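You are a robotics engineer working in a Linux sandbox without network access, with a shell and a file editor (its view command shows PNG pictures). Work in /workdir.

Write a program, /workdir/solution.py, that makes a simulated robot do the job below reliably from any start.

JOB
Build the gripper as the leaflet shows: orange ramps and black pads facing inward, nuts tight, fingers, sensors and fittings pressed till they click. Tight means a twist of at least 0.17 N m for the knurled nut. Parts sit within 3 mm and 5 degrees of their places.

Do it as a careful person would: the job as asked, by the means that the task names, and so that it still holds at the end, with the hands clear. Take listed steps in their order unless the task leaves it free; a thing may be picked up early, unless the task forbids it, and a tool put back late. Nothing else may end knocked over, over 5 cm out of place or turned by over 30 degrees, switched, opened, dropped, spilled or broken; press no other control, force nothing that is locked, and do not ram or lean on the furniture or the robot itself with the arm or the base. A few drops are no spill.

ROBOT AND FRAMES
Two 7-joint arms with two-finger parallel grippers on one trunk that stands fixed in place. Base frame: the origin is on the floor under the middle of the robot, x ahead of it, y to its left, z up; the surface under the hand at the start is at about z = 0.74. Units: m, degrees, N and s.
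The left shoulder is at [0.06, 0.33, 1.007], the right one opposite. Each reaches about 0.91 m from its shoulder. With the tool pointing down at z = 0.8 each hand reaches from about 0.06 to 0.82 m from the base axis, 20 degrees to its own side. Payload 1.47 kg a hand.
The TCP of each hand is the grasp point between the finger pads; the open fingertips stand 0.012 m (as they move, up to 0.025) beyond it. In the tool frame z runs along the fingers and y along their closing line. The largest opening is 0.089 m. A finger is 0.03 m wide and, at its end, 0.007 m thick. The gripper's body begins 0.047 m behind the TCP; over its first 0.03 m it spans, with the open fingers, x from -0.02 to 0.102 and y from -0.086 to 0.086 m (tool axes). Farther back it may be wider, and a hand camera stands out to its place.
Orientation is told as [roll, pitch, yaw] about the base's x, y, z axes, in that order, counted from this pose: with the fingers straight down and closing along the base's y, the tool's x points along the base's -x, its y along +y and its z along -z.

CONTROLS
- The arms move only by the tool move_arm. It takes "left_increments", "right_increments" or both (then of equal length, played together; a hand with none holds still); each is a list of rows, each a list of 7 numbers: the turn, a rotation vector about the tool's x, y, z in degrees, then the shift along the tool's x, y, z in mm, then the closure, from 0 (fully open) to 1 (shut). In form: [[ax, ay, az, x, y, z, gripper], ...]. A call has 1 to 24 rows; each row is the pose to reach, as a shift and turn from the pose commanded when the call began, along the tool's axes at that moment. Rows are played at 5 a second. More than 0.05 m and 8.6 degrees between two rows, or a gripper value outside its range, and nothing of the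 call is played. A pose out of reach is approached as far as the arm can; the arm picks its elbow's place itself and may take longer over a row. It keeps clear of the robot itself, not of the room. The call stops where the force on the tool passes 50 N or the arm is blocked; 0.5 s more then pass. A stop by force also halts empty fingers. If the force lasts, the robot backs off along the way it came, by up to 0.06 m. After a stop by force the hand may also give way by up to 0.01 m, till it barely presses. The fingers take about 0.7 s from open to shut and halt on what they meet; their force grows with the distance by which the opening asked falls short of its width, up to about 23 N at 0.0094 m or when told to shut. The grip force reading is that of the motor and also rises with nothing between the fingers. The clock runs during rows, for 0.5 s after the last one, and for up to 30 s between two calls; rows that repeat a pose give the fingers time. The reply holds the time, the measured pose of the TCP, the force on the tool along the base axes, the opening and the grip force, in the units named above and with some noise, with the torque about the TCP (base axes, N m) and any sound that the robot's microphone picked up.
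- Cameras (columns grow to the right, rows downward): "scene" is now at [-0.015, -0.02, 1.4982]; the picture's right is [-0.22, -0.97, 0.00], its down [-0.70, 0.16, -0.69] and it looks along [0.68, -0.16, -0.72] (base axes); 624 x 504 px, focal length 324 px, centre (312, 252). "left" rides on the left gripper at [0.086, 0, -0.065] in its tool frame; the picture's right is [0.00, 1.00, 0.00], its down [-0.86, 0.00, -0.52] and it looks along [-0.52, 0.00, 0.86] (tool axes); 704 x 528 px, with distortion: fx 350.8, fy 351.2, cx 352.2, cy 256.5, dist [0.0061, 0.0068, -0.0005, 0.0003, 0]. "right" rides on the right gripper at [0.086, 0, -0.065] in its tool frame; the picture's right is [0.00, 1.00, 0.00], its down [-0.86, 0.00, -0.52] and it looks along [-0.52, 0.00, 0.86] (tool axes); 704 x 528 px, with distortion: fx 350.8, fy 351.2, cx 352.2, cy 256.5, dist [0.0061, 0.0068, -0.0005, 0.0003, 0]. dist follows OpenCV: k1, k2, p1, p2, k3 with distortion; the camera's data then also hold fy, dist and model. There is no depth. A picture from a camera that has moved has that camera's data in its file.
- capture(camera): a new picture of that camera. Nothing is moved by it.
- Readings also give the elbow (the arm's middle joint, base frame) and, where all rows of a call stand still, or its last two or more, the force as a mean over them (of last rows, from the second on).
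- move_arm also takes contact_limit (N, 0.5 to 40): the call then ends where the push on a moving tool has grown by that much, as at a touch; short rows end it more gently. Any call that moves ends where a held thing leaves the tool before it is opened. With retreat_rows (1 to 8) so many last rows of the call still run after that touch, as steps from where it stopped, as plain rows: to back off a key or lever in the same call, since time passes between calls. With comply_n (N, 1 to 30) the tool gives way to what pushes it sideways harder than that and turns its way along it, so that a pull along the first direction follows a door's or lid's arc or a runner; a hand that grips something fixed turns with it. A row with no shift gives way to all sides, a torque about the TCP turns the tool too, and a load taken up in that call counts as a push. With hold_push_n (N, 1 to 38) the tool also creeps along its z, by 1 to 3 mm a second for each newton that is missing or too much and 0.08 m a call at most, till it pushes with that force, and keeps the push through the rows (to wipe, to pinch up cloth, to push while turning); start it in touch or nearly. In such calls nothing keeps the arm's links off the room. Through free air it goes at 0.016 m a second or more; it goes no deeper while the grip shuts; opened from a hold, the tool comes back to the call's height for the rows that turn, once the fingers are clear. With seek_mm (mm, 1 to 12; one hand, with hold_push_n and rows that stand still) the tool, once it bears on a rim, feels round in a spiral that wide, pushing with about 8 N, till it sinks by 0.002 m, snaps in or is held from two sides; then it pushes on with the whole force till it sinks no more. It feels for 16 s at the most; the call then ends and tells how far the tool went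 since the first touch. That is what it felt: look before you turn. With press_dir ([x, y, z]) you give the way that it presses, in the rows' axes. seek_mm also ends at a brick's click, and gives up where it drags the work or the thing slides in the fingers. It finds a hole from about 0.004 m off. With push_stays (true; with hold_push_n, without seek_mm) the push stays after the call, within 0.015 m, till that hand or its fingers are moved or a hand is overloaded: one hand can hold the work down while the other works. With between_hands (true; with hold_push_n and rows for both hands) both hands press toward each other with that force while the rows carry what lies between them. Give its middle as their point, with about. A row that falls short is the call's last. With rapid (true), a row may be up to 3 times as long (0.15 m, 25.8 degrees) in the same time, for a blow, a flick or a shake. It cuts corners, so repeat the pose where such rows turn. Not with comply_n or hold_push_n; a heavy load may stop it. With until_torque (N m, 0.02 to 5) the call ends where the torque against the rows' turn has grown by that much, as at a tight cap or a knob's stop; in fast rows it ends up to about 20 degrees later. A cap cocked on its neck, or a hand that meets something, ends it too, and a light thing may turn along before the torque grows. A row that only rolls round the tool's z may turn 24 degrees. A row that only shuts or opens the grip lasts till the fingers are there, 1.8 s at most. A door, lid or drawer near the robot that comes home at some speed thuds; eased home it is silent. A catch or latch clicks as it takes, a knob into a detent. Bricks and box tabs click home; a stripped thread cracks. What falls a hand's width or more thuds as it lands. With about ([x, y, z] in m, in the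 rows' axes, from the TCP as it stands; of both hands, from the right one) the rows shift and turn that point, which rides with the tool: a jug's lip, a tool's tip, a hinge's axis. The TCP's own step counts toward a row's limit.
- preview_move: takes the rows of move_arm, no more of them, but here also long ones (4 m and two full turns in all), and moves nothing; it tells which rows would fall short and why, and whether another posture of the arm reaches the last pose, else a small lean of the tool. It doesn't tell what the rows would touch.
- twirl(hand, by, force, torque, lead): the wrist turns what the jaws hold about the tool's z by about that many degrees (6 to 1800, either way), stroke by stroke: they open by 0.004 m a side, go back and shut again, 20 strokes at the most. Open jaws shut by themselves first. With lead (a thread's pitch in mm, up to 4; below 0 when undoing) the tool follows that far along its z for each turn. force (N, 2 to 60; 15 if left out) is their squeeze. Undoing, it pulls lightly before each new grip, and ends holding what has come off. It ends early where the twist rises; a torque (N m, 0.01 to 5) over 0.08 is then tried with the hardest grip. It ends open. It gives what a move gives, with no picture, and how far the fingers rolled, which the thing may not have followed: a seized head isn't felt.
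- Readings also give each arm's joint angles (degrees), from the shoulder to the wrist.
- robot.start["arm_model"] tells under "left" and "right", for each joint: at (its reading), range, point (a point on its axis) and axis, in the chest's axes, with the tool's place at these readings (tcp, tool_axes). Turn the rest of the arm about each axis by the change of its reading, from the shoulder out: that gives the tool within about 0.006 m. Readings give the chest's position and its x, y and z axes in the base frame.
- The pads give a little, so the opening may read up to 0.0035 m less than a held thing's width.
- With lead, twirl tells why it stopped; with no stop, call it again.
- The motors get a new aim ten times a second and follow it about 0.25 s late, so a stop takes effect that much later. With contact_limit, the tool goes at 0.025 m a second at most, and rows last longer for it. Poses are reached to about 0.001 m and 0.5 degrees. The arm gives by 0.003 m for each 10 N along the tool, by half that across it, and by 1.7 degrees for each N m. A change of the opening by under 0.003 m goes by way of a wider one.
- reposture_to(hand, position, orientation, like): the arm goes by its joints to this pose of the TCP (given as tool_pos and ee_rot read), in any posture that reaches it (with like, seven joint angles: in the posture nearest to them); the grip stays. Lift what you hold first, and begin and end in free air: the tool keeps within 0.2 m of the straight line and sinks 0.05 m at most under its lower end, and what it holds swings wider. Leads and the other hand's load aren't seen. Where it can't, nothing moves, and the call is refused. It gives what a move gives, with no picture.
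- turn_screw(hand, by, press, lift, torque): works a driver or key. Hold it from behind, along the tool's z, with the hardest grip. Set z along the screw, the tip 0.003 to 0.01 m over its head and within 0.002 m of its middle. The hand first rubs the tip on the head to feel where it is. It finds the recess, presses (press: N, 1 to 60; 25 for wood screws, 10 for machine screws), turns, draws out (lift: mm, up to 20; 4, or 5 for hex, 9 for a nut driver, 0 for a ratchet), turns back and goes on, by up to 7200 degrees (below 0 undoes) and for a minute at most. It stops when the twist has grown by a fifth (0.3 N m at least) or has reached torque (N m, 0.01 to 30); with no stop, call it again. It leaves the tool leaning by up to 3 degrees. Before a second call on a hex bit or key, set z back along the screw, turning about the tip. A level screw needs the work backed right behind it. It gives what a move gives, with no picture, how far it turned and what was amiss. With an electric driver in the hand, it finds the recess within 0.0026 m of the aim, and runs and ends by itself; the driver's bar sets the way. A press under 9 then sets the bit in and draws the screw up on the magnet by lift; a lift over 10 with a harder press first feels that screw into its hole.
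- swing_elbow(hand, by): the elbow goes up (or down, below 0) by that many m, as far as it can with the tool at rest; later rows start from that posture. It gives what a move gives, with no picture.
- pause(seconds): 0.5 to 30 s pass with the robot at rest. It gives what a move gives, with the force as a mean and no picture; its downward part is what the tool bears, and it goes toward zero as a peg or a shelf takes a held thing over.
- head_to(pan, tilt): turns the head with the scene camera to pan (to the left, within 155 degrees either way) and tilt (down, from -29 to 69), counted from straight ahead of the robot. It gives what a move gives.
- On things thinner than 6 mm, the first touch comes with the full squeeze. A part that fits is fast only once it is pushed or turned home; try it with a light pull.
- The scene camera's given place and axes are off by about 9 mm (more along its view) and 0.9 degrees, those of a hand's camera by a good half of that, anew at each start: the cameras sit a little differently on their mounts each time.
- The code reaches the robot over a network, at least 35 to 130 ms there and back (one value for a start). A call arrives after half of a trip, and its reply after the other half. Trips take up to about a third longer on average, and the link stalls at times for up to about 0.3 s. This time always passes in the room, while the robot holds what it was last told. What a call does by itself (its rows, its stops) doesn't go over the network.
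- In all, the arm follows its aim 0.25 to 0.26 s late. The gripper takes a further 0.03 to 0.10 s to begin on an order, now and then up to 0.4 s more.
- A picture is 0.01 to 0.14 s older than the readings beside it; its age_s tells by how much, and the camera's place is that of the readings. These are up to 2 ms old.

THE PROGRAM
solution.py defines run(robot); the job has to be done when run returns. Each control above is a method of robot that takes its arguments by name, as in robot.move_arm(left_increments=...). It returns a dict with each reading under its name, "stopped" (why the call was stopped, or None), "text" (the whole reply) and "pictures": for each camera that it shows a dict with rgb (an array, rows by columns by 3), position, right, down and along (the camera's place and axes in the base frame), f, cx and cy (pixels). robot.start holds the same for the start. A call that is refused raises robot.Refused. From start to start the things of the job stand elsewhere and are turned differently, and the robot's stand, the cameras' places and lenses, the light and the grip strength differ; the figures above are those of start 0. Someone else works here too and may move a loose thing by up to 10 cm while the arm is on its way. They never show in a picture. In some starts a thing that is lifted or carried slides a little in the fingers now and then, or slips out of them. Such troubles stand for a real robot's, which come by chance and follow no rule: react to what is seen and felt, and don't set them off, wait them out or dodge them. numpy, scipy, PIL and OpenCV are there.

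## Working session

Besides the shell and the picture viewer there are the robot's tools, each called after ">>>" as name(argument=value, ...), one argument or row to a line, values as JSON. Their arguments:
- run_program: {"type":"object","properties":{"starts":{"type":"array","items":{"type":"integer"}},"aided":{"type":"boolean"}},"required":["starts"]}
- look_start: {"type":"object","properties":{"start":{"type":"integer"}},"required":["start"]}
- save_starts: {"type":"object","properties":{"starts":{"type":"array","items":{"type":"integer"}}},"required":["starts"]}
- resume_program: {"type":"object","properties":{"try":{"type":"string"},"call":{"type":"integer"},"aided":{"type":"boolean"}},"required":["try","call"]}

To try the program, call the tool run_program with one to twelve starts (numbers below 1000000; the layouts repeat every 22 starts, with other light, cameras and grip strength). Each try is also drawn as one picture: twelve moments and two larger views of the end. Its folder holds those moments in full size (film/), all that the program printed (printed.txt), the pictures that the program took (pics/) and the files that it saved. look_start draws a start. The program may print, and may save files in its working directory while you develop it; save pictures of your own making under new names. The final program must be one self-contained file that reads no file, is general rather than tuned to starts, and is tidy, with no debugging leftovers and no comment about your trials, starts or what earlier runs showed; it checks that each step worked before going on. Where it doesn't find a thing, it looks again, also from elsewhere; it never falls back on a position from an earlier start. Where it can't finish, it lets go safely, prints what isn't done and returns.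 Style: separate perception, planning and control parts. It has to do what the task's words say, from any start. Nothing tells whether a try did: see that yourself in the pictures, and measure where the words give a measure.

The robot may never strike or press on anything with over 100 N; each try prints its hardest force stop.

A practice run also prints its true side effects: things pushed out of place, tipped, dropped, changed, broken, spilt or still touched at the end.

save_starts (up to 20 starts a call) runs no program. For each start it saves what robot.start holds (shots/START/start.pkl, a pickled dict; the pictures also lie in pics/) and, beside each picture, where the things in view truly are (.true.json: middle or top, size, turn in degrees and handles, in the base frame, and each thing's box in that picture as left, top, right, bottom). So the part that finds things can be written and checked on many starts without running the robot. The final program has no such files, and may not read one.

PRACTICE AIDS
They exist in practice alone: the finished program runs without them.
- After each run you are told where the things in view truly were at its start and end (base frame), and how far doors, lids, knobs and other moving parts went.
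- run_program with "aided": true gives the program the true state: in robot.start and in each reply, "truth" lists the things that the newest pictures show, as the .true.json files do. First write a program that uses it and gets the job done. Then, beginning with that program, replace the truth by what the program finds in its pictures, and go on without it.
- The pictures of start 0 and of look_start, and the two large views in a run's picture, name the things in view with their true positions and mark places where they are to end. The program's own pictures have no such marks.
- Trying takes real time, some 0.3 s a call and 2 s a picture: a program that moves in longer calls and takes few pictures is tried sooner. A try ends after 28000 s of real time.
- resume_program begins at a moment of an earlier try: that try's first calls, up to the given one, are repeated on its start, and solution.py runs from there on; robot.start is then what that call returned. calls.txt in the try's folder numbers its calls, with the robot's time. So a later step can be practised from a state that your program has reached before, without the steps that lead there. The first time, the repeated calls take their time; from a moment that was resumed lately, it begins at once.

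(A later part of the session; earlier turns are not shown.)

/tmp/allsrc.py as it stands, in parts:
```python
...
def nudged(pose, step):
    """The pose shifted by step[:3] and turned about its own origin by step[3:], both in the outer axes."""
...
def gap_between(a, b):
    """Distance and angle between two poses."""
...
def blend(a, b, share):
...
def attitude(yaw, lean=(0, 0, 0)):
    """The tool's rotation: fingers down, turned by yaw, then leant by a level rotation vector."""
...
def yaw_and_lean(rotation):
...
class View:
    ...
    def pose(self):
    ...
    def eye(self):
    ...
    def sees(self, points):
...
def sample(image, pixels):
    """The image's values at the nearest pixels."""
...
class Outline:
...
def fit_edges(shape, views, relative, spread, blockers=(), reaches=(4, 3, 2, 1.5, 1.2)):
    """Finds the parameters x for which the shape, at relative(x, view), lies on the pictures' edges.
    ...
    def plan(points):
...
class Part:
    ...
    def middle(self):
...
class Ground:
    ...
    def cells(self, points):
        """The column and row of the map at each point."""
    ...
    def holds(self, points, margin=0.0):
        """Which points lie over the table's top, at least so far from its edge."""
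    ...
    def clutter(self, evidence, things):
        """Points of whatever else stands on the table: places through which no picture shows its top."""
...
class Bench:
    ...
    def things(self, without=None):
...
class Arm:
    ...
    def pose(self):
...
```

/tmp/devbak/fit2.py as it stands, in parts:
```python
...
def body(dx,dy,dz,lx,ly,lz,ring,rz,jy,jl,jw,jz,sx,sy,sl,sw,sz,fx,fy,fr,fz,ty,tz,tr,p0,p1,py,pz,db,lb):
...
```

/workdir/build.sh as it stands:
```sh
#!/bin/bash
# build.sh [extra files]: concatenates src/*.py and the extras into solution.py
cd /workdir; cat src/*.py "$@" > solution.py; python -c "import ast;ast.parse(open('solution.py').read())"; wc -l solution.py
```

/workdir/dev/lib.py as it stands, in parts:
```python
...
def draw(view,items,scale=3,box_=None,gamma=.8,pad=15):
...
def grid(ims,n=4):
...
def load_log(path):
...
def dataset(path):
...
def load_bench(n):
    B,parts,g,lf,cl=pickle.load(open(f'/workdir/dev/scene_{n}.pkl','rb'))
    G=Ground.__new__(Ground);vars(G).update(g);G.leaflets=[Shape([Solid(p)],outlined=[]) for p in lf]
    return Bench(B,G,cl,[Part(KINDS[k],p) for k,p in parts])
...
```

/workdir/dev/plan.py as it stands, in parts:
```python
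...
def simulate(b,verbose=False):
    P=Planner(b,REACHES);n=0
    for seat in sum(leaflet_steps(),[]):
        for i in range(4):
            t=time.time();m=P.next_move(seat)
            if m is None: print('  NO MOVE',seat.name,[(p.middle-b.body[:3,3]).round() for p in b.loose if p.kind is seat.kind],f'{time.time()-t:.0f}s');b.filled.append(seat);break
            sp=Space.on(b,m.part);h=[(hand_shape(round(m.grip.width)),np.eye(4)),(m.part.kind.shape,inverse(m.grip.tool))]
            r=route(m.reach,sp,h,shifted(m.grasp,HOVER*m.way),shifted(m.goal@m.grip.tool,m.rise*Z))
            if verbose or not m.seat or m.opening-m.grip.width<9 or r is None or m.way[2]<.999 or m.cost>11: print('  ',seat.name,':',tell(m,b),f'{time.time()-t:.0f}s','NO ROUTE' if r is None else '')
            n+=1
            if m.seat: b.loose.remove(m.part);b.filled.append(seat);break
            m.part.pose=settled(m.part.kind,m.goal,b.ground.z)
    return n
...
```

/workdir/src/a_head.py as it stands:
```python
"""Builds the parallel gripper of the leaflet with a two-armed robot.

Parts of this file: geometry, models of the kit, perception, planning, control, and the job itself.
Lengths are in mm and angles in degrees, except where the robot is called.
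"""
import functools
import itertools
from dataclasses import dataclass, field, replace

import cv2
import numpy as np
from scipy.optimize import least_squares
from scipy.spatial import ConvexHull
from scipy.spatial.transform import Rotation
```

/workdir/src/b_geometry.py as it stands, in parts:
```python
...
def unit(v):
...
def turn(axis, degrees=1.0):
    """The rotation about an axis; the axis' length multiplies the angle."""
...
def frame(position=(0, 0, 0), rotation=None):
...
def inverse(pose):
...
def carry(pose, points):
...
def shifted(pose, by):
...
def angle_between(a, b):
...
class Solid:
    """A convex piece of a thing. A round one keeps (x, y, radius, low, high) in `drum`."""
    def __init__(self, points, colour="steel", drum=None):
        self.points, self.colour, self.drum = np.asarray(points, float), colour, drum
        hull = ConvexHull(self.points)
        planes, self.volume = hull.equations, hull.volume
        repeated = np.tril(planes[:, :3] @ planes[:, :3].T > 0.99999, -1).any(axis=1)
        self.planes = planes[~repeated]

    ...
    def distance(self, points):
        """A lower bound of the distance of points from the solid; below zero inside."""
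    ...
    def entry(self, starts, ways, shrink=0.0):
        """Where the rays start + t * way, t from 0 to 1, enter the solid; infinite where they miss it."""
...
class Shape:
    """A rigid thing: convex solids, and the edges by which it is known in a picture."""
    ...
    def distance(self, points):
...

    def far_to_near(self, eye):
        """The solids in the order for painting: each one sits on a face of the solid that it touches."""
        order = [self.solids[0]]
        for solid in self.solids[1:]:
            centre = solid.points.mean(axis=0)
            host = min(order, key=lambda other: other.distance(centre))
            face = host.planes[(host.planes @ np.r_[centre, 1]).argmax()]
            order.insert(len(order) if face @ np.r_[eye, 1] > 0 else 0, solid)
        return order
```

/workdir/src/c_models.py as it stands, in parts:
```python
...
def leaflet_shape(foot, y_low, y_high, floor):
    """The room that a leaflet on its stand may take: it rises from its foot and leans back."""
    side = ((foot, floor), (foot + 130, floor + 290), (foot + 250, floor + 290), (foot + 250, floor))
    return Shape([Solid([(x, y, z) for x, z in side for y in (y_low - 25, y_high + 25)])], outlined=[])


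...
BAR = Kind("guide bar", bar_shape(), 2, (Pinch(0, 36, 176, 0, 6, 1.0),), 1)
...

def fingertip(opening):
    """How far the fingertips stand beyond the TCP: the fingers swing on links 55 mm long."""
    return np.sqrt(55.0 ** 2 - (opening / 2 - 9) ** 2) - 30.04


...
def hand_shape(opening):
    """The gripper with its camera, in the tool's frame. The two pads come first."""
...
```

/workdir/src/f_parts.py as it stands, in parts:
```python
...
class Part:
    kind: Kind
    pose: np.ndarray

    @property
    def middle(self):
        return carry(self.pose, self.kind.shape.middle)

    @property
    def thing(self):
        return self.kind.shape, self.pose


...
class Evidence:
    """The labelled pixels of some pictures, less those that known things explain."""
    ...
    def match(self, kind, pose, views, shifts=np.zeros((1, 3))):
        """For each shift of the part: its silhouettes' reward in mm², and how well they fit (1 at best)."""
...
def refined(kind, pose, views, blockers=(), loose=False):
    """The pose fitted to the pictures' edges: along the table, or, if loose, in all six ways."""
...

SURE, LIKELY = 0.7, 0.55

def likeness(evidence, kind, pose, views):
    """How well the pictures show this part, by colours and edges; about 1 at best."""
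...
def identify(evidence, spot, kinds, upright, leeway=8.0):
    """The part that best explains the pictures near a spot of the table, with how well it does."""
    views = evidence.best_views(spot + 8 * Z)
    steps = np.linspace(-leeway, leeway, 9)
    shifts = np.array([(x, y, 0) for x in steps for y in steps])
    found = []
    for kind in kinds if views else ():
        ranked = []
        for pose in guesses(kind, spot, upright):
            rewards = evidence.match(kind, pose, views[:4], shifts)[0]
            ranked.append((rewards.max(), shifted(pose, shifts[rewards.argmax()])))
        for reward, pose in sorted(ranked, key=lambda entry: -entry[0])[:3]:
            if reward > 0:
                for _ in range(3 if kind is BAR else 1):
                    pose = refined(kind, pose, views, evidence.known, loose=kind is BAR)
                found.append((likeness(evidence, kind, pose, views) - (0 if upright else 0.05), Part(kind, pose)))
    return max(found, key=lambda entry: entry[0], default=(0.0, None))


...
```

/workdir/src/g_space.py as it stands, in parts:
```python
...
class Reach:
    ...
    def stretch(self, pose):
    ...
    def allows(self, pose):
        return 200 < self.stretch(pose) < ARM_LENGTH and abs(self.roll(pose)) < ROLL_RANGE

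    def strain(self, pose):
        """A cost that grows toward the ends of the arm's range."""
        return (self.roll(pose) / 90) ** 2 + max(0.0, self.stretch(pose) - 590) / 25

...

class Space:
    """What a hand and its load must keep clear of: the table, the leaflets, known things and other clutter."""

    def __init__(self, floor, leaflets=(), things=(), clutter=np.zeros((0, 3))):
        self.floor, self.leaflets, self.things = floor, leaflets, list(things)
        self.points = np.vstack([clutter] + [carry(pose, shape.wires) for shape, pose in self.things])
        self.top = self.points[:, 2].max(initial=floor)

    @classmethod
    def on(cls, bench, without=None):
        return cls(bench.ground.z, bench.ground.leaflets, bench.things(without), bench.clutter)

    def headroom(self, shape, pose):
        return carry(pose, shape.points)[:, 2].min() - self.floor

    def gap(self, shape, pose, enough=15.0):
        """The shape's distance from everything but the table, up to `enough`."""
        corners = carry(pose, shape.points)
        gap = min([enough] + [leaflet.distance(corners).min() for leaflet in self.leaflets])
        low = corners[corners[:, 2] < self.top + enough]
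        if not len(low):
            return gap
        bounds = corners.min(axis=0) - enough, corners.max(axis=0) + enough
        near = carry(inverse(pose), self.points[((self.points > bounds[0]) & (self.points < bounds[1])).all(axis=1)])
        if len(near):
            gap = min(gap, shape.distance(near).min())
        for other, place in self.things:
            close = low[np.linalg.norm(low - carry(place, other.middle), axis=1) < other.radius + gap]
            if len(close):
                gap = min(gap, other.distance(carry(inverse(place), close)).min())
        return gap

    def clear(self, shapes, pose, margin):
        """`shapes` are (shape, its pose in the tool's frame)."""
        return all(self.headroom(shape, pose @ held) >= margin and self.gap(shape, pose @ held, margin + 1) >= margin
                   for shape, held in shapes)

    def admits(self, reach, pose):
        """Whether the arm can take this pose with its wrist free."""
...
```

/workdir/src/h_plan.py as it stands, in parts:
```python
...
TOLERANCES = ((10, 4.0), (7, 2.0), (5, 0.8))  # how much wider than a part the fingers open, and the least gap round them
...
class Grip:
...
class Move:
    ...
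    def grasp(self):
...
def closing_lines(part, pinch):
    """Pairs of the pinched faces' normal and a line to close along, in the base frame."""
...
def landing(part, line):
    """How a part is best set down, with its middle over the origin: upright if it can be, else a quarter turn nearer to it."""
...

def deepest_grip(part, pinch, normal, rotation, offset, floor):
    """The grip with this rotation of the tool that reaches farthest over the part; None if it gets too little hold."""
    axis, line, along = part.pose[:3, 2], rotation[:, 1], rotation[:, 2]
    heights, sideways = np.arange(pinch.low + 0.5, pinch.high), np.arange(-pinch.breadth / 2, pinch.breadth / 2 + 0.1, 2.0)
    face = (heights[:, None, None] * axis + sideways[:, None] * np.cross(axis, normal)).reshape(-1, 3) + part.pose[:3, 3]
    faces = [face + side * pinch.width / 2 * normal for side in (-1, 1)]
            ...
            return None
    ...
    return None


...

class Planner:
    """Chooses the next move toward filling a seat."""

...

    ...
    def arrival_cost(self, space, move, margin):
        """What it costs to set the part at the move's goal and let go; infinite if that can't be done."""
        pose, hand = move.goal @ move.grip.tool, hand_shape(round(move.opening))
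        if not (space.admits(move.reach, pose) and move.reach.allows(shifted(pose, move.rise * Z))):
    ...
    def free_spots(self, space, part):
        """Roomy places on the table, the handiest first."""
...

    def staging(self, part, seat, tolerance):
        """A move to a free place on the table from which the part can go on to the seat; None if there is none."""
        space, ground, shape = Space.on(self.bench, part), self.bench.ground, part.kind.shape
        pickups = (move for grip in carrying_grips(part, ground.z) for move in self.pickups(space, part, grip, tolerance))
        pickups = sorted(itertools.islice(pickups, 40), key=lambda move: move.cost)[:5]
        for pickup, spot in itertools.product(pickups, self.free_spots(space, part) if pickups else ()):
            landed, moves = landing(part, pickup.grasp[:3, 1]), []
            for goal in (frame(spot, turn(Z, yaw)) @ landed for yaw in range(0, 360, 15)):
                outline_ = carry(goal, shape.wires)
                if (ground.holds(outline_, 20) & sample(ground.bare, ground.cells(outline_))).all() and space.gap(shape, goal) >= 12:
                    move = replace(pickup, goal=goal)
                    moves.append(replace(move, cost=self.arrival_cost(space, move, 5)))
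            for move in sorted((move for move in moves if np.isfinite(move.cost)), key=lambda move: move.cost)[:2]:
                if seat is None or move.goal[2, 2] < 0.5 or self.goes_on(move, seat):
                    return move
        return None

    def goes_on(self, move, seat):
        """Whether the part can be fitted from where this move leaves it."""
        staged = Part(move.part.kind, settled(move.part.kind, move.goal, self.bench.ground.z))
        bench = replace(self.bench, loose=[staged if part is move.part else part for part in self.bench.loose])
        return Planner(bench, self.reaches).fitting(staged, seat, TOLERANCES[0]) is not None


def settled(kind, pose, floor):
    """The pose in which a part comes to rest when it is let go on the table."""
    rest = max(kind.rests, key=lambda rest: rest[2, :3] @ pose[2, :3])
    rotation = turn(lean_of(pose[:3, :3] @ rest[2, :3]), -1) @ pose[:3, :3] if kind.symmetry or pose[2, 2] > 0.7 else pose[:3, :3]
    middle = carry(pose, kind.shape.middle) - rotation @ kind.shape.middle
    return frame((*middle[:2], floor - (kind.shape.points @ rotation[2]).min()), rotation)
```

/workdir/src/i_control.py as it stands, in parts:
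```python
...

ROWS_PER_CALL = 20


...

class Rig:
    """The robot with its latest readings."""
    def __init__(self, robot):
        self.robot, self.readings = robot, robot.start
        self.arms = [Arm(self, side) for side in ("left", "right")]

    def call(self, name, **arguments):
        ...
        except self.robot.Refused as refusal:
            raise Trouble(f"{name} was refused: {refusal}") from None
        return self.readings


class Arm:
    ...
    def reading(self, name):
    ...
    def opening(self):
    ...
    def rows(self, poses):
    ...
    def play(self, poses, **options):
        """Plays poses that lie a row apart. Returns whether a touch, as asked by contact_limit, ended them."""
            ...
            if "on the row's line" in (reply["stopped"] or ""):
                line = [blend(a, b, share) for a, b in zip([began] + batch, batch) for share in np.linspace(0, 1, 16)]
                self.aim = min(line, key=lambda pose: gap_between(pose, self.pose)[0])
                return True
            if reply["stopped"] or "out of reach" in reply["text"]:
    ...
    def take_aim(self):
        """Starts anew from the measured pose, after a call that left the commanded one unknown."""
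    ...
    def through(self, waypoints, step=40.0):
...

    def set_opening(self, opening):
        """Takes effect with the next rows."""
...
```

View /tmp/o.png

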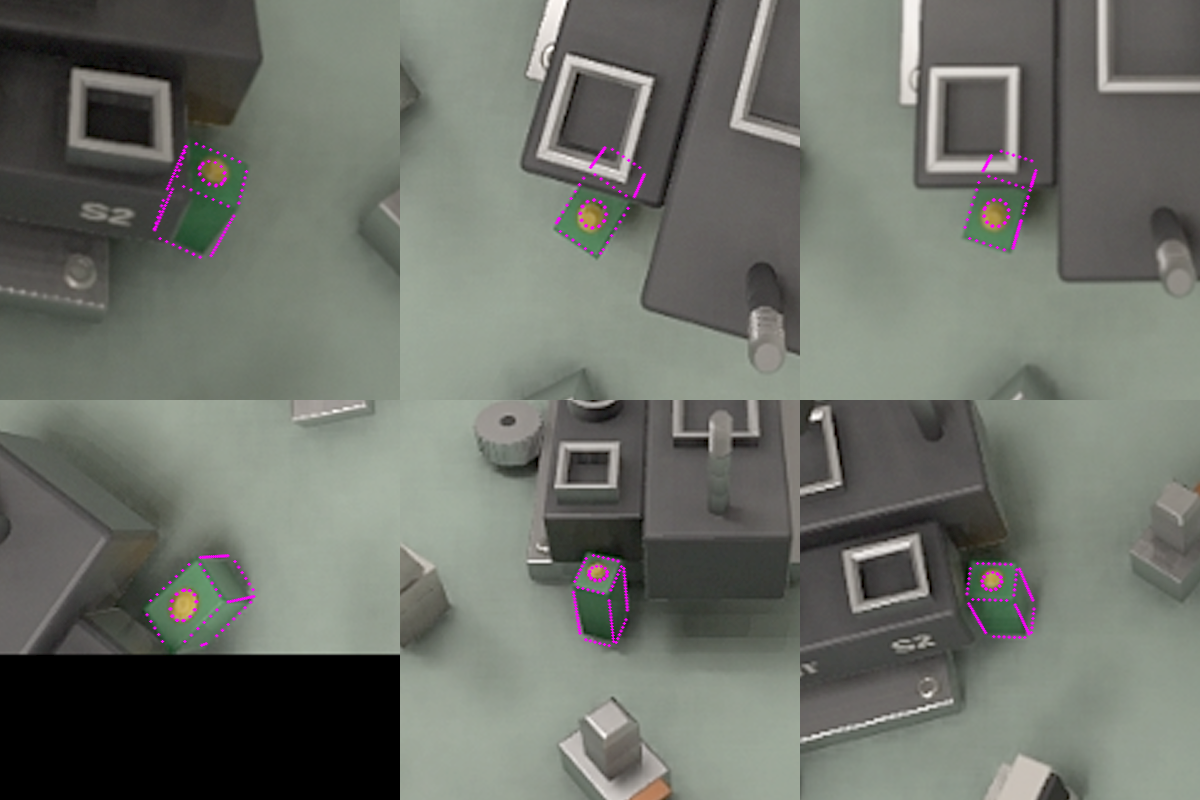

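```bash
cd /workdir; cat > /tmp/t2.py <<'E'
exec(open('/workdir/dev/lib.py').read())
ims=[]
for n in (110,111,112,113,123,124,126,127,130,131):
    views,m,_=load_log(f'runs/012_start{n}/log.pkl');b=load_bench(n);B=b.body[:3,3]
    tl={t['name']:t for v in views for t in v.truth or [] if 'leaflet' in t['name']}
    print(n,[(l.points[:,0].min()-B[0]).round() for l in b.ground.leaflets],[(round(l.points[:,1].min()-B[1]+25),round(l.points[:,1].max()-B[1]-25)) for l in b.ground.leaflets],[(k,(np.array(t['centre'])*1000-B).round(),t['size'],t['yaw'],t.get('tilt')) for k,t in tl.items()])
    if n in(112,126):
        views,B4=dataset(f'runs/012_start{n}/log.pkl')
        p=max(b.loose,key=lambda p:p.middle[0]+p.middle[1])
        vs=sorted([v for v in views if v.sees(p.middle[None])[0]],key=lambda v:np.linalg.norm(v.eye-p.middle))
        ims+=[cv2.resize(draw(v,[p.thing],400,pad=110,gamma=.6),(400,400)) for v in vs[:3]]
cv2.imwrite('/tmp/o.png',grid(ims,3))
E
python /tmp/t2.py
```

```text
110 [np.float64(185.0), np.float64(192.0)] [(-162, 265), (-460, -418)] [('gripper leaflet', array([280.,  48., 133.]), [0.42, 0.193, 0.265], -91.0, 0)]
111 [np.float64(190.0), np.float64(190.0)] [(-460, -415), (-215, 212)] [('gripper leaflet', array([284.,   0., 133.]), [0.42, 0.193, 0.265], -90.0, 0)]
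112 [np.float64(180.0), np.float64(190.0)] [(-258, 178), (-460, -418)] [('gripper leaflet', array([278., -38., 133.]), [0.42, 0.193, 0.265], -92.0, 0)]
113 [np.float64(190.0), np.float64(190.0)] [(-460, -418), (-215, 215)] [('gripper leaflet', array([284.,   0., 133.]), [0.42, 0.193, 0.265], -90.0, 0)]
123 [np.float64(190.0), np.float64(192.0)] [(-460, -415), (-280, 148)] [('gripper leaflet', array([288., -63., 133.]), [0.42, 0.193, 0.265], -90.0, 0)]
124 [np.float64(192.0), np.float64(200.0)] [(-460, -412), (-255, 175)] [('gripper leaflet', array([292., -38., 133.]), [0.42, 0.193, 0.265], -90.0, 0)]
126 [np.float64(178.0), np.float64(190.0)] [(-268, 165), (-460, -418)] [('gripper leaflet', array([272., -47., 133.]), [0.42, 0.193, 0.265], -90.0, 0)]
127 [np.float64(190.0), np.float64(190.0)] [(-460, -415), (-220, 208)] [('gripper leaflet', array([284.,  -6., 133.]), [0.42, 0.193, 0.265], -90.0, 0)]
130 [np.float64(190.0), np.float64(190.0)] [(-460, -415), (-215, 212)] [('gripper leaflet', array([284.,   0., 133.]), [0.42, 0.193, 0.265], -90.0, 0)]
131 [np.float64(178.0), np.float64(190.0)] [(-210, 218), (-460, -418)] [('gripper leaflet', array([275.,   5., 133.]), [0.42, 0.193, 0.265], -89.0, 0)]
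```

View /tmp/o.png

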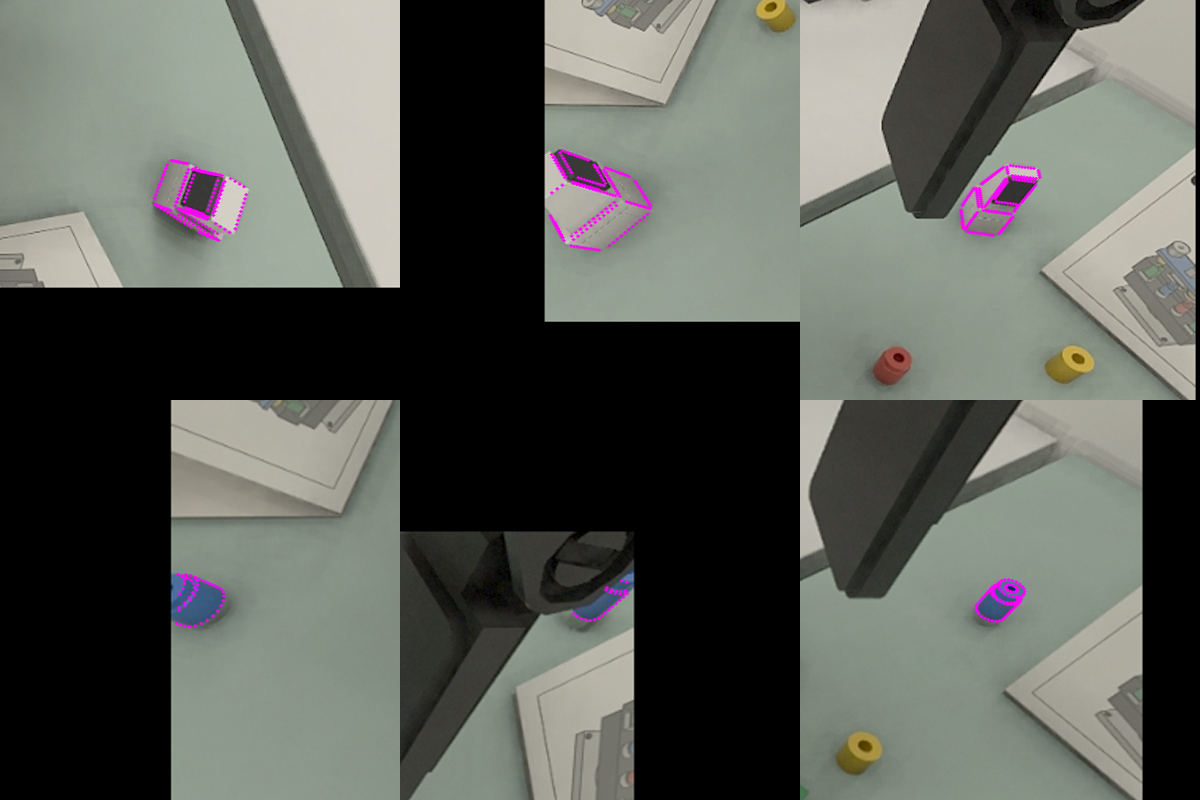

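```bash
cd /workdir; python - <<'E'
s=open('src/c_models.py').read()
s=s.replace("for y in (y_low - 25, y_high + 25)])]","for y in (y_low - 5, y_high + 5)])]")
s=s.replace("(foot + 130, floor + 290), (foot + 250, floor + 290)","(foot + 170, floor + 290), (foot + 250, floor + 290)")
open('src/c_models.py','w').write(s)
s=open('src/g_space.py').read()
a=s.index('class Space');b=s.index('    def clear(')
s=s[:a]+'''class Space:
    """What a hand and its load must keep clear of: the table, known things and other clutter."""

    def __init__(self, floor, things=(), clutter=np.zeros((0, 3))):
        self.floor, self.things = floor, [(shape, inverse(pose), carry(pose, shape.middle)) for shape, pose in things]
        self.points = np.vstack([clutter] + [carry(pose, shape.wires) for shape, pose in things])
        self.tree = KDTree(self.points)

    @classmethod
    def on(cls, bench, without=None):
        return cls(bench.ground.z, bench.things(without) + [(leaflet, np.eye(4)) for leaflet in bench.ground.leaflets], bench.clutter)

    def headroom(self, shape, pose):
        return carry(pose, shape.points)[:, 2].min() - self.floor

    def gap(self, shape, pose, enough=15.0):
        """The shape's distance from everything but the table, up to `enough`."""
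        corners, gap = carry(pose, shape.points), enough
        bounds = corners.min(axis=0) - enough, corners.max(axis=0) + enough
        near = carry(inverse(pose), self.points[((self.points > bounds[0]) & (self.points < bounds[1])).all(axis=1)])
        for solid in shape.solids if len(near) else ():
            gap = solid.distance(near[((near > solid.bounds[0] - gap) & (near < solid.bounds[1] + gap)).all(axis=1)]).min(initial=gap)
            if gap < 0:
                return gap
        for other, into, middle in self.things:
            close = corners[np.linalg.norm(corners - middle, axis=1) < other.radius + gap]
            if len(close):
                gap = min(gap, other.distance(carry(into, close)).min())
        return gap

'''.replace("        self.tree = KDTree(self.points)\n","")+s[b:]
s=s.replace("+ max(0.0, self.stretch(pose) - 590) / 25","+ max(0.0, self.stretch(pose) - 590, (400 - self.stretch(pose)) / 2) / 25")
s=s.replace("return 200 < self.stretch(pose)","return 260 < self.stretch(pose)")
open('src/g_space.py','w').write(s)
s=open('src/b_geometry.py').read()
s=s.replace("        hull = ConvexHull(self.points)\n","        hull, self.bounds = ConvexHull(self.points), (self.points.min(axis=0), self.points.max(axis=0))\n")
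s=s.replace("axis=0)\n\n\n    def far_to_near","axis=0)\n\n    def far_to_near")
open('src/b_geometry.py','w').write(s)
s=open('src/h_plan.py').read()
a=s.index('def deepest_grip');b=s.index('class Planner')
s=s[:a]+'''def grips_along(part, pinch, normal, rotation, offset, floor):
    """The grips with this rotation of the tool, from the deepest that the table allows to the least that gets a hold."""
    axis, line, along = part.pose[:3, 2], rotation[:, 1], rotation[:, 2]
    heights, sideways = np.arange(pinch.low + 0.5, pinch.high), np.arange(-pinch.breadth / 2, pinch.breadth / 2 + 0.1, 2.0)
    face = (heights[:, None, None] * axis + sideways[:, None] * np.cross(axis, normal)).reshape(-1, 3) + part.pose[:3, 3]
    faces = [face + side * pinch.width / 2 * normal for side in (-1, 1)]
    width = pinch.width * abs(normal @ line) + (pinch.high - pinch.low) * abs(axis @ line)
    hand, tip = hand_shape(round(width + 2)), fingertip(width)
    level = frame(face.mean(axis=0) + offset * rotation[:, 0] - tip * along, rotation)
    poses = level, shifted(landing(part, line), floor * Z) @ inverse(part.pose) @ level
    spare = np.where(hand.points[:, 2] > tip - 12, 1.2, 7.0)
    deepest = min([12.0] + [(carry(pose, hand.points)[:, 2] - floor - spare).min() / max(-pose[2, 2], 0.1) for pose in poses])
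    awkward = sum(angle_between(pose[:3, 2], -Z) for pose in poses) / 40 + abs(offset) / max(8, pinch.breadth / 4)
    for depth in np.arange(deepest, -11, -4.0):
        into = inverse(shifted(level, depth * along))
        covered = min(np.sum((np.abs(points[:, 0]) < 13.5) & (points[:, 2] < tip)) for points in (carry(into, f) for f in faces))
        if covered < (24 if pinch.breadth else 6):
            return
        if hand.distance(carry(into @ part.pose, part.kind.shape.wires)).min() > 0.2:
            yield Grip(width, inverse(into @ part.pose), awkward + 2 * max(0.0, 1 - covered / (90 if pinch.breadth else 13)))


def carrying_grips(part, floor):
    """Grips, leaning as need be, by which a part can be taken up as it lies and set down on the table; the plainest first."""
    pitches, offsets = (range(-15, 16, 15), (22, 45, 65)) if part.kind is BAR else (range(-60, 61, 10), (6, 11, 15, 18))
    options = [(abs(pitch) / 20 + rank, pinch, normal, line, pitch, side * offset)
               for pinch in part.kind.pinches for normal, line in closing_lines(part, pinch) for pitch in pitches
               for rank, offset in enumerate((0, *offsets)) for side in ((-1, 1) if offset else (1,))
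               if offset < 13 + pinch.breadth / 2]
    for _, pinch, normal, line, pitch, offset in sorted(options, key=lambda option: option[0]):
        along = turn(line, pitch) @ unit(line * line[2] - Z)
        yield from grips_along(part, pinch, normal, np.c_[np.cross(line, along), line, along], offset, floor)


'''+s[b:]
a=s.index('    def staging');b=s.index('def settled')
s=s[:a]+'''    def staging(self, part, seat, tolerance):
        """A move to a free place on the table from which the part can go on to the seat; None if there is none."""
        space = Space.on(self.bench, part)
        pickups = (move for grip in carrying_grips(part, space.floor) for move in self.pickups(space, part, grip, tolerance))
        pickups = sorted(itertools.islice(pickups, 60), key=lambda move: move.cost)[:12:2]
        for pickup, spot in itertools.product(pickups, self.free_spots(space, part) if pickups else ()):
            goals = [frame(spot, turn(Z, yaw)) @ landing(part, pickup.grasp[:3, 1]) for yaw in range(0, 360, 20)]
            moves = [replace(pickup, goal=goal) for goal in goals if self.has_room(space, part.kind.shape, goal)]
            moves = sorted(((self.arrival_cost(space, move, 5), move) for move in moves), key=lambda entry: entry[0])
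            moves = [(cost + self.onward_cost(move, seat), move) for cost, move in moves[:8 if part.kind.symmetry else 1] if cost < np.inf]
            cost, move = min(moves, key=lambda entry: entry[0], default=(np.inf, None))
            if cost < np.inf:
                return move
        return None

    def has_room(self, space, shape, pose):
        ground, points = self.bench.ground, carry(pose, shape.wires)
        return (ground.holds(points, 20) & sample(ground.bare, ground.cells(points))).all() and space.gap(shape, pose) >= 12

    def onward_cost(self, move, seat):
        """What it costs to fit the part from where this move leaves it."""
        if seat is None or move.goal[2, 2] < 0.5:
            return 0.0
        staged = Part(move.part.kind, settled(move.part.kind, move.goal, self.bench.ground.z))
        bench = replace(self.bench, loose=[staged if part is move.part else part for part in self.bench.loose])
        fitting = Planner(bench, self.reaches).fitting(staged, seat, TOLERANCES[0])
        return fitting.cost if fitting else np.inf


'''+s[b:]
open('src/h_plan.py','w').write(s)
s=open('dev/lib.py').read()
s=s.replace("G.leaflets=[Shape([Solid(p)],outlined=[]) for p in lf]","G.leaflets=[leaflet_shape(p[:,0].min(),p[:,1].min()+25,p[:,1].max()-25,G.z) for p in lf]")
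open('dev/lib.py','w').write(s)
s=open('dev/plan.py').read()
s=s.replace("f\"{'LR'","f\"u{inverse(m.grip.tool)[0,3]:.0f} gap{Space.on(b,m.part).gap(hand_shape(round(m.opening)),m.grasp):.1f} {'LR'")
s=s.replace("if verbose or not m.seat or","if verbose or time.time()-t>4 or")
open('dev/plan.py','w').write(s)
E
export OPENBLAS_NUM_THREADS=1; (python dev/plan.py 110 111 112 113 123 > /tmp/a.txt 2>&1 & python dev/plan.py 124 126 127 130 131 > /tmp/b.txt 2>&1; wait); cat /tmp/a.txt /tmp/b.txt
```

```text
110 [630. -90.]
   guide bar : u65 gap7.6 L guide [-177, 16] w36+10 lean18 st386/483 roll-19/93 c5.8 way[-0.47 -0.21  0.86] ->[-131.  171.] lean18 1s 
   right nut : u9 gap8.8 R nut[-78, 6] w25+10 lean10 st425/444 roll53/4 c3.5 ->[-150.  150.] lean10 6s 
   right sensor : u-16 gap2.1 R sensor[-37, -80] w12+7 lean10 st448/524 roll141/-41 c9.1 way[-0.05 -0.17  0.98] ->[-150.  150.] lean10 7s 
 moves 20 25s
111 [680.  10.]
   piston : u10 gap6.2 L piston[-63, 73] w22+10 lean10 st488/423 roll-16/3 c4.5 way[-0.09  0.95  0.29] ->[-110.  110.] lean10 5s 
 moves 20 21s
112 [630. -90.]
   right jaw : u0 gap7.0 R jaw[67, 45] w12+10 lean0 st619/539 roll30/-47 c4.1 way[ 0.2  -0.    0.98] 0s 
 moves 17 9s
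113 [630.  10.]
   guide bar : u0 gap4.3 L guide [-104, -6] w36+7 lean1 st490/588 roll-29/-38 c2.8 0s 
   left nut : u2 gap9.1 R nut[-19, -102] w25+10 lean20 st493/416 roll-53/-92 c3.0 way[-0.12 -0.5   0.86] ->[-160. -140.] lean20 6s 
 moves 21 25s
123 [630. -40.]
   left jaw : u0 gap5.1 R jaw[-82, -35] w12+10 lean0 st472/586 roll-90/52 c6.8 way[-0.2   0.    0.98] 0s 
   right nut : u-9 gap2.8 R nut[38, -78] w25+7 lean10 st595/592 roll83/-5 c5.6 way[ 0.12 -0.12  0.98] ->[-130.  140.] lean10 8s 
   right finger : u9 gap4.4 L finger[-75, -90] w22+10 lean10 st542/369 roll28/58 c3.9 way[-0.14  0.11  0.98] ->[-141.  130.] lean10 3s 
 moves 19 23s
124 [680.  10.]
   guide bar : u-65 gap9.1 L guide [-176, -23] w36+10 lean19 st467/367 roll-18/-129 c5.4 way[-0.33 -0.    0.94] ->[-120.  109.] lean19 0s 
 moves 21 22s
126 [630. -90.]
   guide bar : u-65 gap3.9 R guide [-176, 20] w36+5 lean10 st403/489 roll-22/-80 c6.0 ->[-89. 161.] lean10 1s 
 moves 19 15s
127 [680.  10.]
   guide bar : u-22 gap9.0 L guide [-154, -82] w33+10 lean0 st559/475 roll-3/71 c2.5 way[ 0.02 -0.19  0.98] ->[-111.  161.] lean0 1s 
 moves 21 19s
130 [630.  10.]
   guide bar : u0 gap6.4 R guide [-143, 43] w36+7 lean6 st475/597 roll-24/-36 c2.5 0s 
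 moves 16 9s
131 [630. -40.]
   piston : u-2 gap5.2 L piston[-1, 106] w22+10 lean20 st519/411 roll-50/-48 c3.5 way[-0.    0.34  0.94] ->[-110.  120.] lean20 5s 
 moves 18 17s
```

```bash
cd /workdir; python - <<'E'
s=open('src/h_plan.py').read()
a=s.index('def settled');settled=s[a:];s=s[:a].rstrip()+'\n'
a=s.index('    def staging');b=s.index('    def has_room')
s=s[:a]+'''    def staging(self, part, seat, tolerance):
        """A move to a free place on the table from which the part can go on to the seat; None if there is none."""
        space = Space.on(self.bench, part)
        pickups = (move for grip in carrying_grips(part, space.floor) for move in self.pickups(space, part, grip, tolerance))
        pickups = sorted(itertools.islice(pickups, 60), key=lambda move: move.cost)[:12:2]
        return next(filter(None, (self.to_table(pickup, seat) for pickup in pickups)), None)

    def to_table(self, pickup, seat):
        """The same pickup, with a free place on the table as its goal; None if there is none."""
        part, space = pickup.part, Space.on(self.bench, pickup.part)
        for spot in self.free_spots(space, part):
            goals = [frame(spot, turn(Z, yaw)) @ landing(part, pickup.grasp[:3, 1]) for yaw in range(0, 360, 20)]
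            moves = [replace(pickup, goal=goal, seat=None) for goal in goals if self.has_room(space, part.kind.shape, goal)]
            moves = sorted(((self.arrival_cost(space, move, 5), move) for move in moves), key=lambda entry: entry[0])
            moves = [(cost + self.onward_cost(move, seat), move) for cost, move in moves[:8 if part.kind.symmetry else 1] if cost < np.inf]
            cost, move = min(moves, key=lambda entry: entry[0], default=(np.inf, None))
            if cost < np.inf:
                return move
        return None

'''+s[b:]
s=s.replace('''    @property
    def rise(self):''','''    @property
    def release(self):
        return self.goal @ self.grip.tool

    @property
    def rise(self):''')
s=s.replace("pose, hand = move.goal @ move.grip.tool, hand_shape","pose, hand = move.release, hand_shape")
open('src/h_plan.py','w').write(s)
s=open('src/c_models.py').read()
s=s.replace("def fingertip(opening):",settled+"\n\ndef fingertip(opening):")
open('src/c_models.py','w').write(s)

s=open('src/f_parts.py').read()
s=s.replace('''                found.append((likeness(evidence, kind, pose, views) - (0''','''                if kind is BAR and carry(pose, kind.shape.points)[:, 2].max() < spot[2] + 8.5:
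                    pose = settled(kind, pose, spot[2])
                found.append((likeness(evidence, kind, pose, views) - (0''')
s+='''

def locate(view, part, bench):
    """The pose at which a close view shows a loose part, near where it was last; None if it isn't there."""
    evidence, kind = Evidence([view], bench.things(without=part)), part.kind
    pose = refined(kind, part.pose, [view], evidence.known)
    if likeness(evidence, kind, pose, [view]) > CLOSE_UP:
        return pose
    steps = np.linspace(-12, 12, 13)
    shifts = np.array([(x, y, 0) for x in steps for y in steps])
    poses = []
    for yaw in (0, -4, 4, -10, 10):
        pose = frame(part.middle, turn(Z, yaw)) @ frame(-part.middle) @ part.pose
        poses.append(refined(kind, shifted(pose, shifts[evidence.match(kind, pose, [view], shifts)[0].argmax()]), [view], evidence.known))
    score, pose = max(((likeness(evidence, kind, pose, [view]), pose) for pose in poses), key=lambda entry: entry[0])
    return pose if score > CLOSE_UP else None


def pose_in_hand(view, kind, held):
    """The pose of a held part in the tool's frame, which may have slid along the pads, and the share of its edges found."""
    middle = carry(held, kind.shape.middle)

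    def slid(x):
        return nudged(frame(middle), np.r_[x[0], x[3], x[1], 0, x[2], 0]) @ frame(-middle) @ held

    def fit(guess):
        step, _, support = fit_edges(kind.shape, [view], lambda x, _: inverse(view.mount.seat) @ slid(guess + x), (2, 2, 4, 0.3))
        return slid(guess + step), support

    pose, support = fit(np.zeros(4))
    if support > 0.7:
        return pose, support
    others = [fit(np.array([x, z, pitch, 0.0])) for x, z, pitch in itertools.product((-4, 0, 4), (-3, 0, 3, 6), (-12, 0, 12))]
    return max([(pose, support + 0.05)] + others, key=lambda entry: entry[1])
'''
s=s.replace("SURE, LIKELY = 0.7, 0.55","SURE, LIKELY, CLOSE_UP = 0.7, 0.55, 0.6")
open('src/f_parts.py','w').write(s)

s=open('src/i_control.py').read()
s=s.replace("ROWS_PER_CALL = 20\n",'''ROWS_PER_CALL = 22
HOME_JOINTS = [-90, 25, 85, 120, -25, 75, 0]
''')
s=s.replace('''        self.robot, self.readings = robot, robot.start
''','''        self.robot, self.readings, self.sounds = robot, robot.start, []
''')
s=s.replace('''from None
        return self.readings
''','''from None
        self.sounds += re.findall(r"snap|click|pop|crack|thud", str(self.readings.get("heard", "")))
        return self.readings
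''')
s=s.replace('''    def set_opening(self''','''    def feel(self, waypoints, limit):
        """Moves slowly till it is there or the push has grown by the limit, and then stops pushing. Returns the way left."""
        began, poses = self.aim, self.through(waypoints, 4.0)
        if self.play(poses + poses[-1:] * 2, contact_limit=limit) or np.linalg.norm(self.reading("ft_force")) > 2.5:
            self.aim = nearest_on([began] + poses, self.pose)
        return gap_between(self.pose, waypoints[-1])[0]

    def grip(self):
        self.closure = 1.0
        self.play([self.aim] * 4)
        return self.opening

    def let_go(self, opening):
        self.set_opening(opening)
        self.play([self.aim] * 4)

    @property
    def holds(self):
        return self.closure == 1.0 and self.opening > 3

    def seek(self, force, width):
        """Pushes down and feels round for an opening."""
        try:
            self.rig.call("move_arm", **self.rows([self.aim] * 4), hold_push_n=force, seek_mm=width,
                          press_dir=(-Z @ self.aim[:3, :3]).tolist())
        finally:
            self.take_aim()

    def twirl(self, degrees, torque, lead):
        """Turns what is between the fingers. Returns how far they rolled, and whether the twist rose to the torque."""
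        try:
            reply = self.rig.call("twirl", hand=self.side, by=degrees, force=15, torque=torque, lead=lead)
        finally:
            self.take_aim()
            self.set_opening(self.opening)
        return reply.get("fingers rolled", 0.0), "torque asked" in (reply["stopped"] or "")

    @property
    def home(self):
        return frame((450, -560 * self.reach.sign, 980), attitude(-170 * self.reach.sign))

    def park(self):
        """Goes aside, from free air, and takes up a posture with room in every joint."""
        try:
            self.rig.call("reposture_to", hand=self.side, position=(self.home[:3, 3] / 1000).tolist(),
                          orientation=[0, 0, yaw_and_lean(self.home[:3, :3])[0]], like=HOME_JOINTS)
        finally:
            self.take_aim()

    def set_opening(self''')
s=s.replace('''                line = [blend(a, b, share) for a, b in zip([began] + batch, batch) for share in np.linspace(0, 1, 16)]
                self.aim = min(line, key=lambda pose: gap_between(pose, self.pose)[0])
''','''                self.aim = nearest_on([began] + batch, self.pose)
''')
s=s.replace('''class Rig:''','''def nearest_on(poses, pose):
    """The pose on a path that lies nearest to another."""
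    line = [blend(a, b, share) for a, b in zip(poses, poses[1:]) for share in np.linspace(0, 1, 16)]
    return min(line, key=lambda other: np.linalg.norm(other[:3, 3] - pose[:3, 3]))


class Rig:''')
open('src/i_control.py','w').write(s)
s=open('src/a_head.py').read()
s=s.replace("import itertools\n","import itertools\nimport re\n")
open('src/a_head.py','w').write(s)
E
cat > dev/x3.py <<'E'
import re
def run(robot):
    np.set_printoptions(precision=1,suppress=True,linewidth=200)
    rig=Rig(robot)
    print(np.array(robot.start['arm_model']['right']['range']).tolist())
    for a in rig.arms:
        j=a.reading('joint angles');t=rig.readings['time']
        try: a.park()
        except Trouble as e: print('T',e)
        print(a.side,j,'->',a.reading('joint angles'),gap_between(a.pose,a.home),rig.readings['stopped'],round(rig.readings['time']-t,1))
    a=rig.arms[1]
    if robot.start['right_tool_pos'][0]>0:
      for g in (frame((650,-100,800),attitude(-120)),frame((850,100,800),attitude(-120))):
        r=robot.preview_move(**a.rows([blend(a.aim,g,.5),g]));print({k:v for k,v in r.items() if k not in('pictures','truth') and not k.startswith(('left_','right_','chest'))})
E
./build.sh dev/x3.py
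```

```text
1571 solution.py
```

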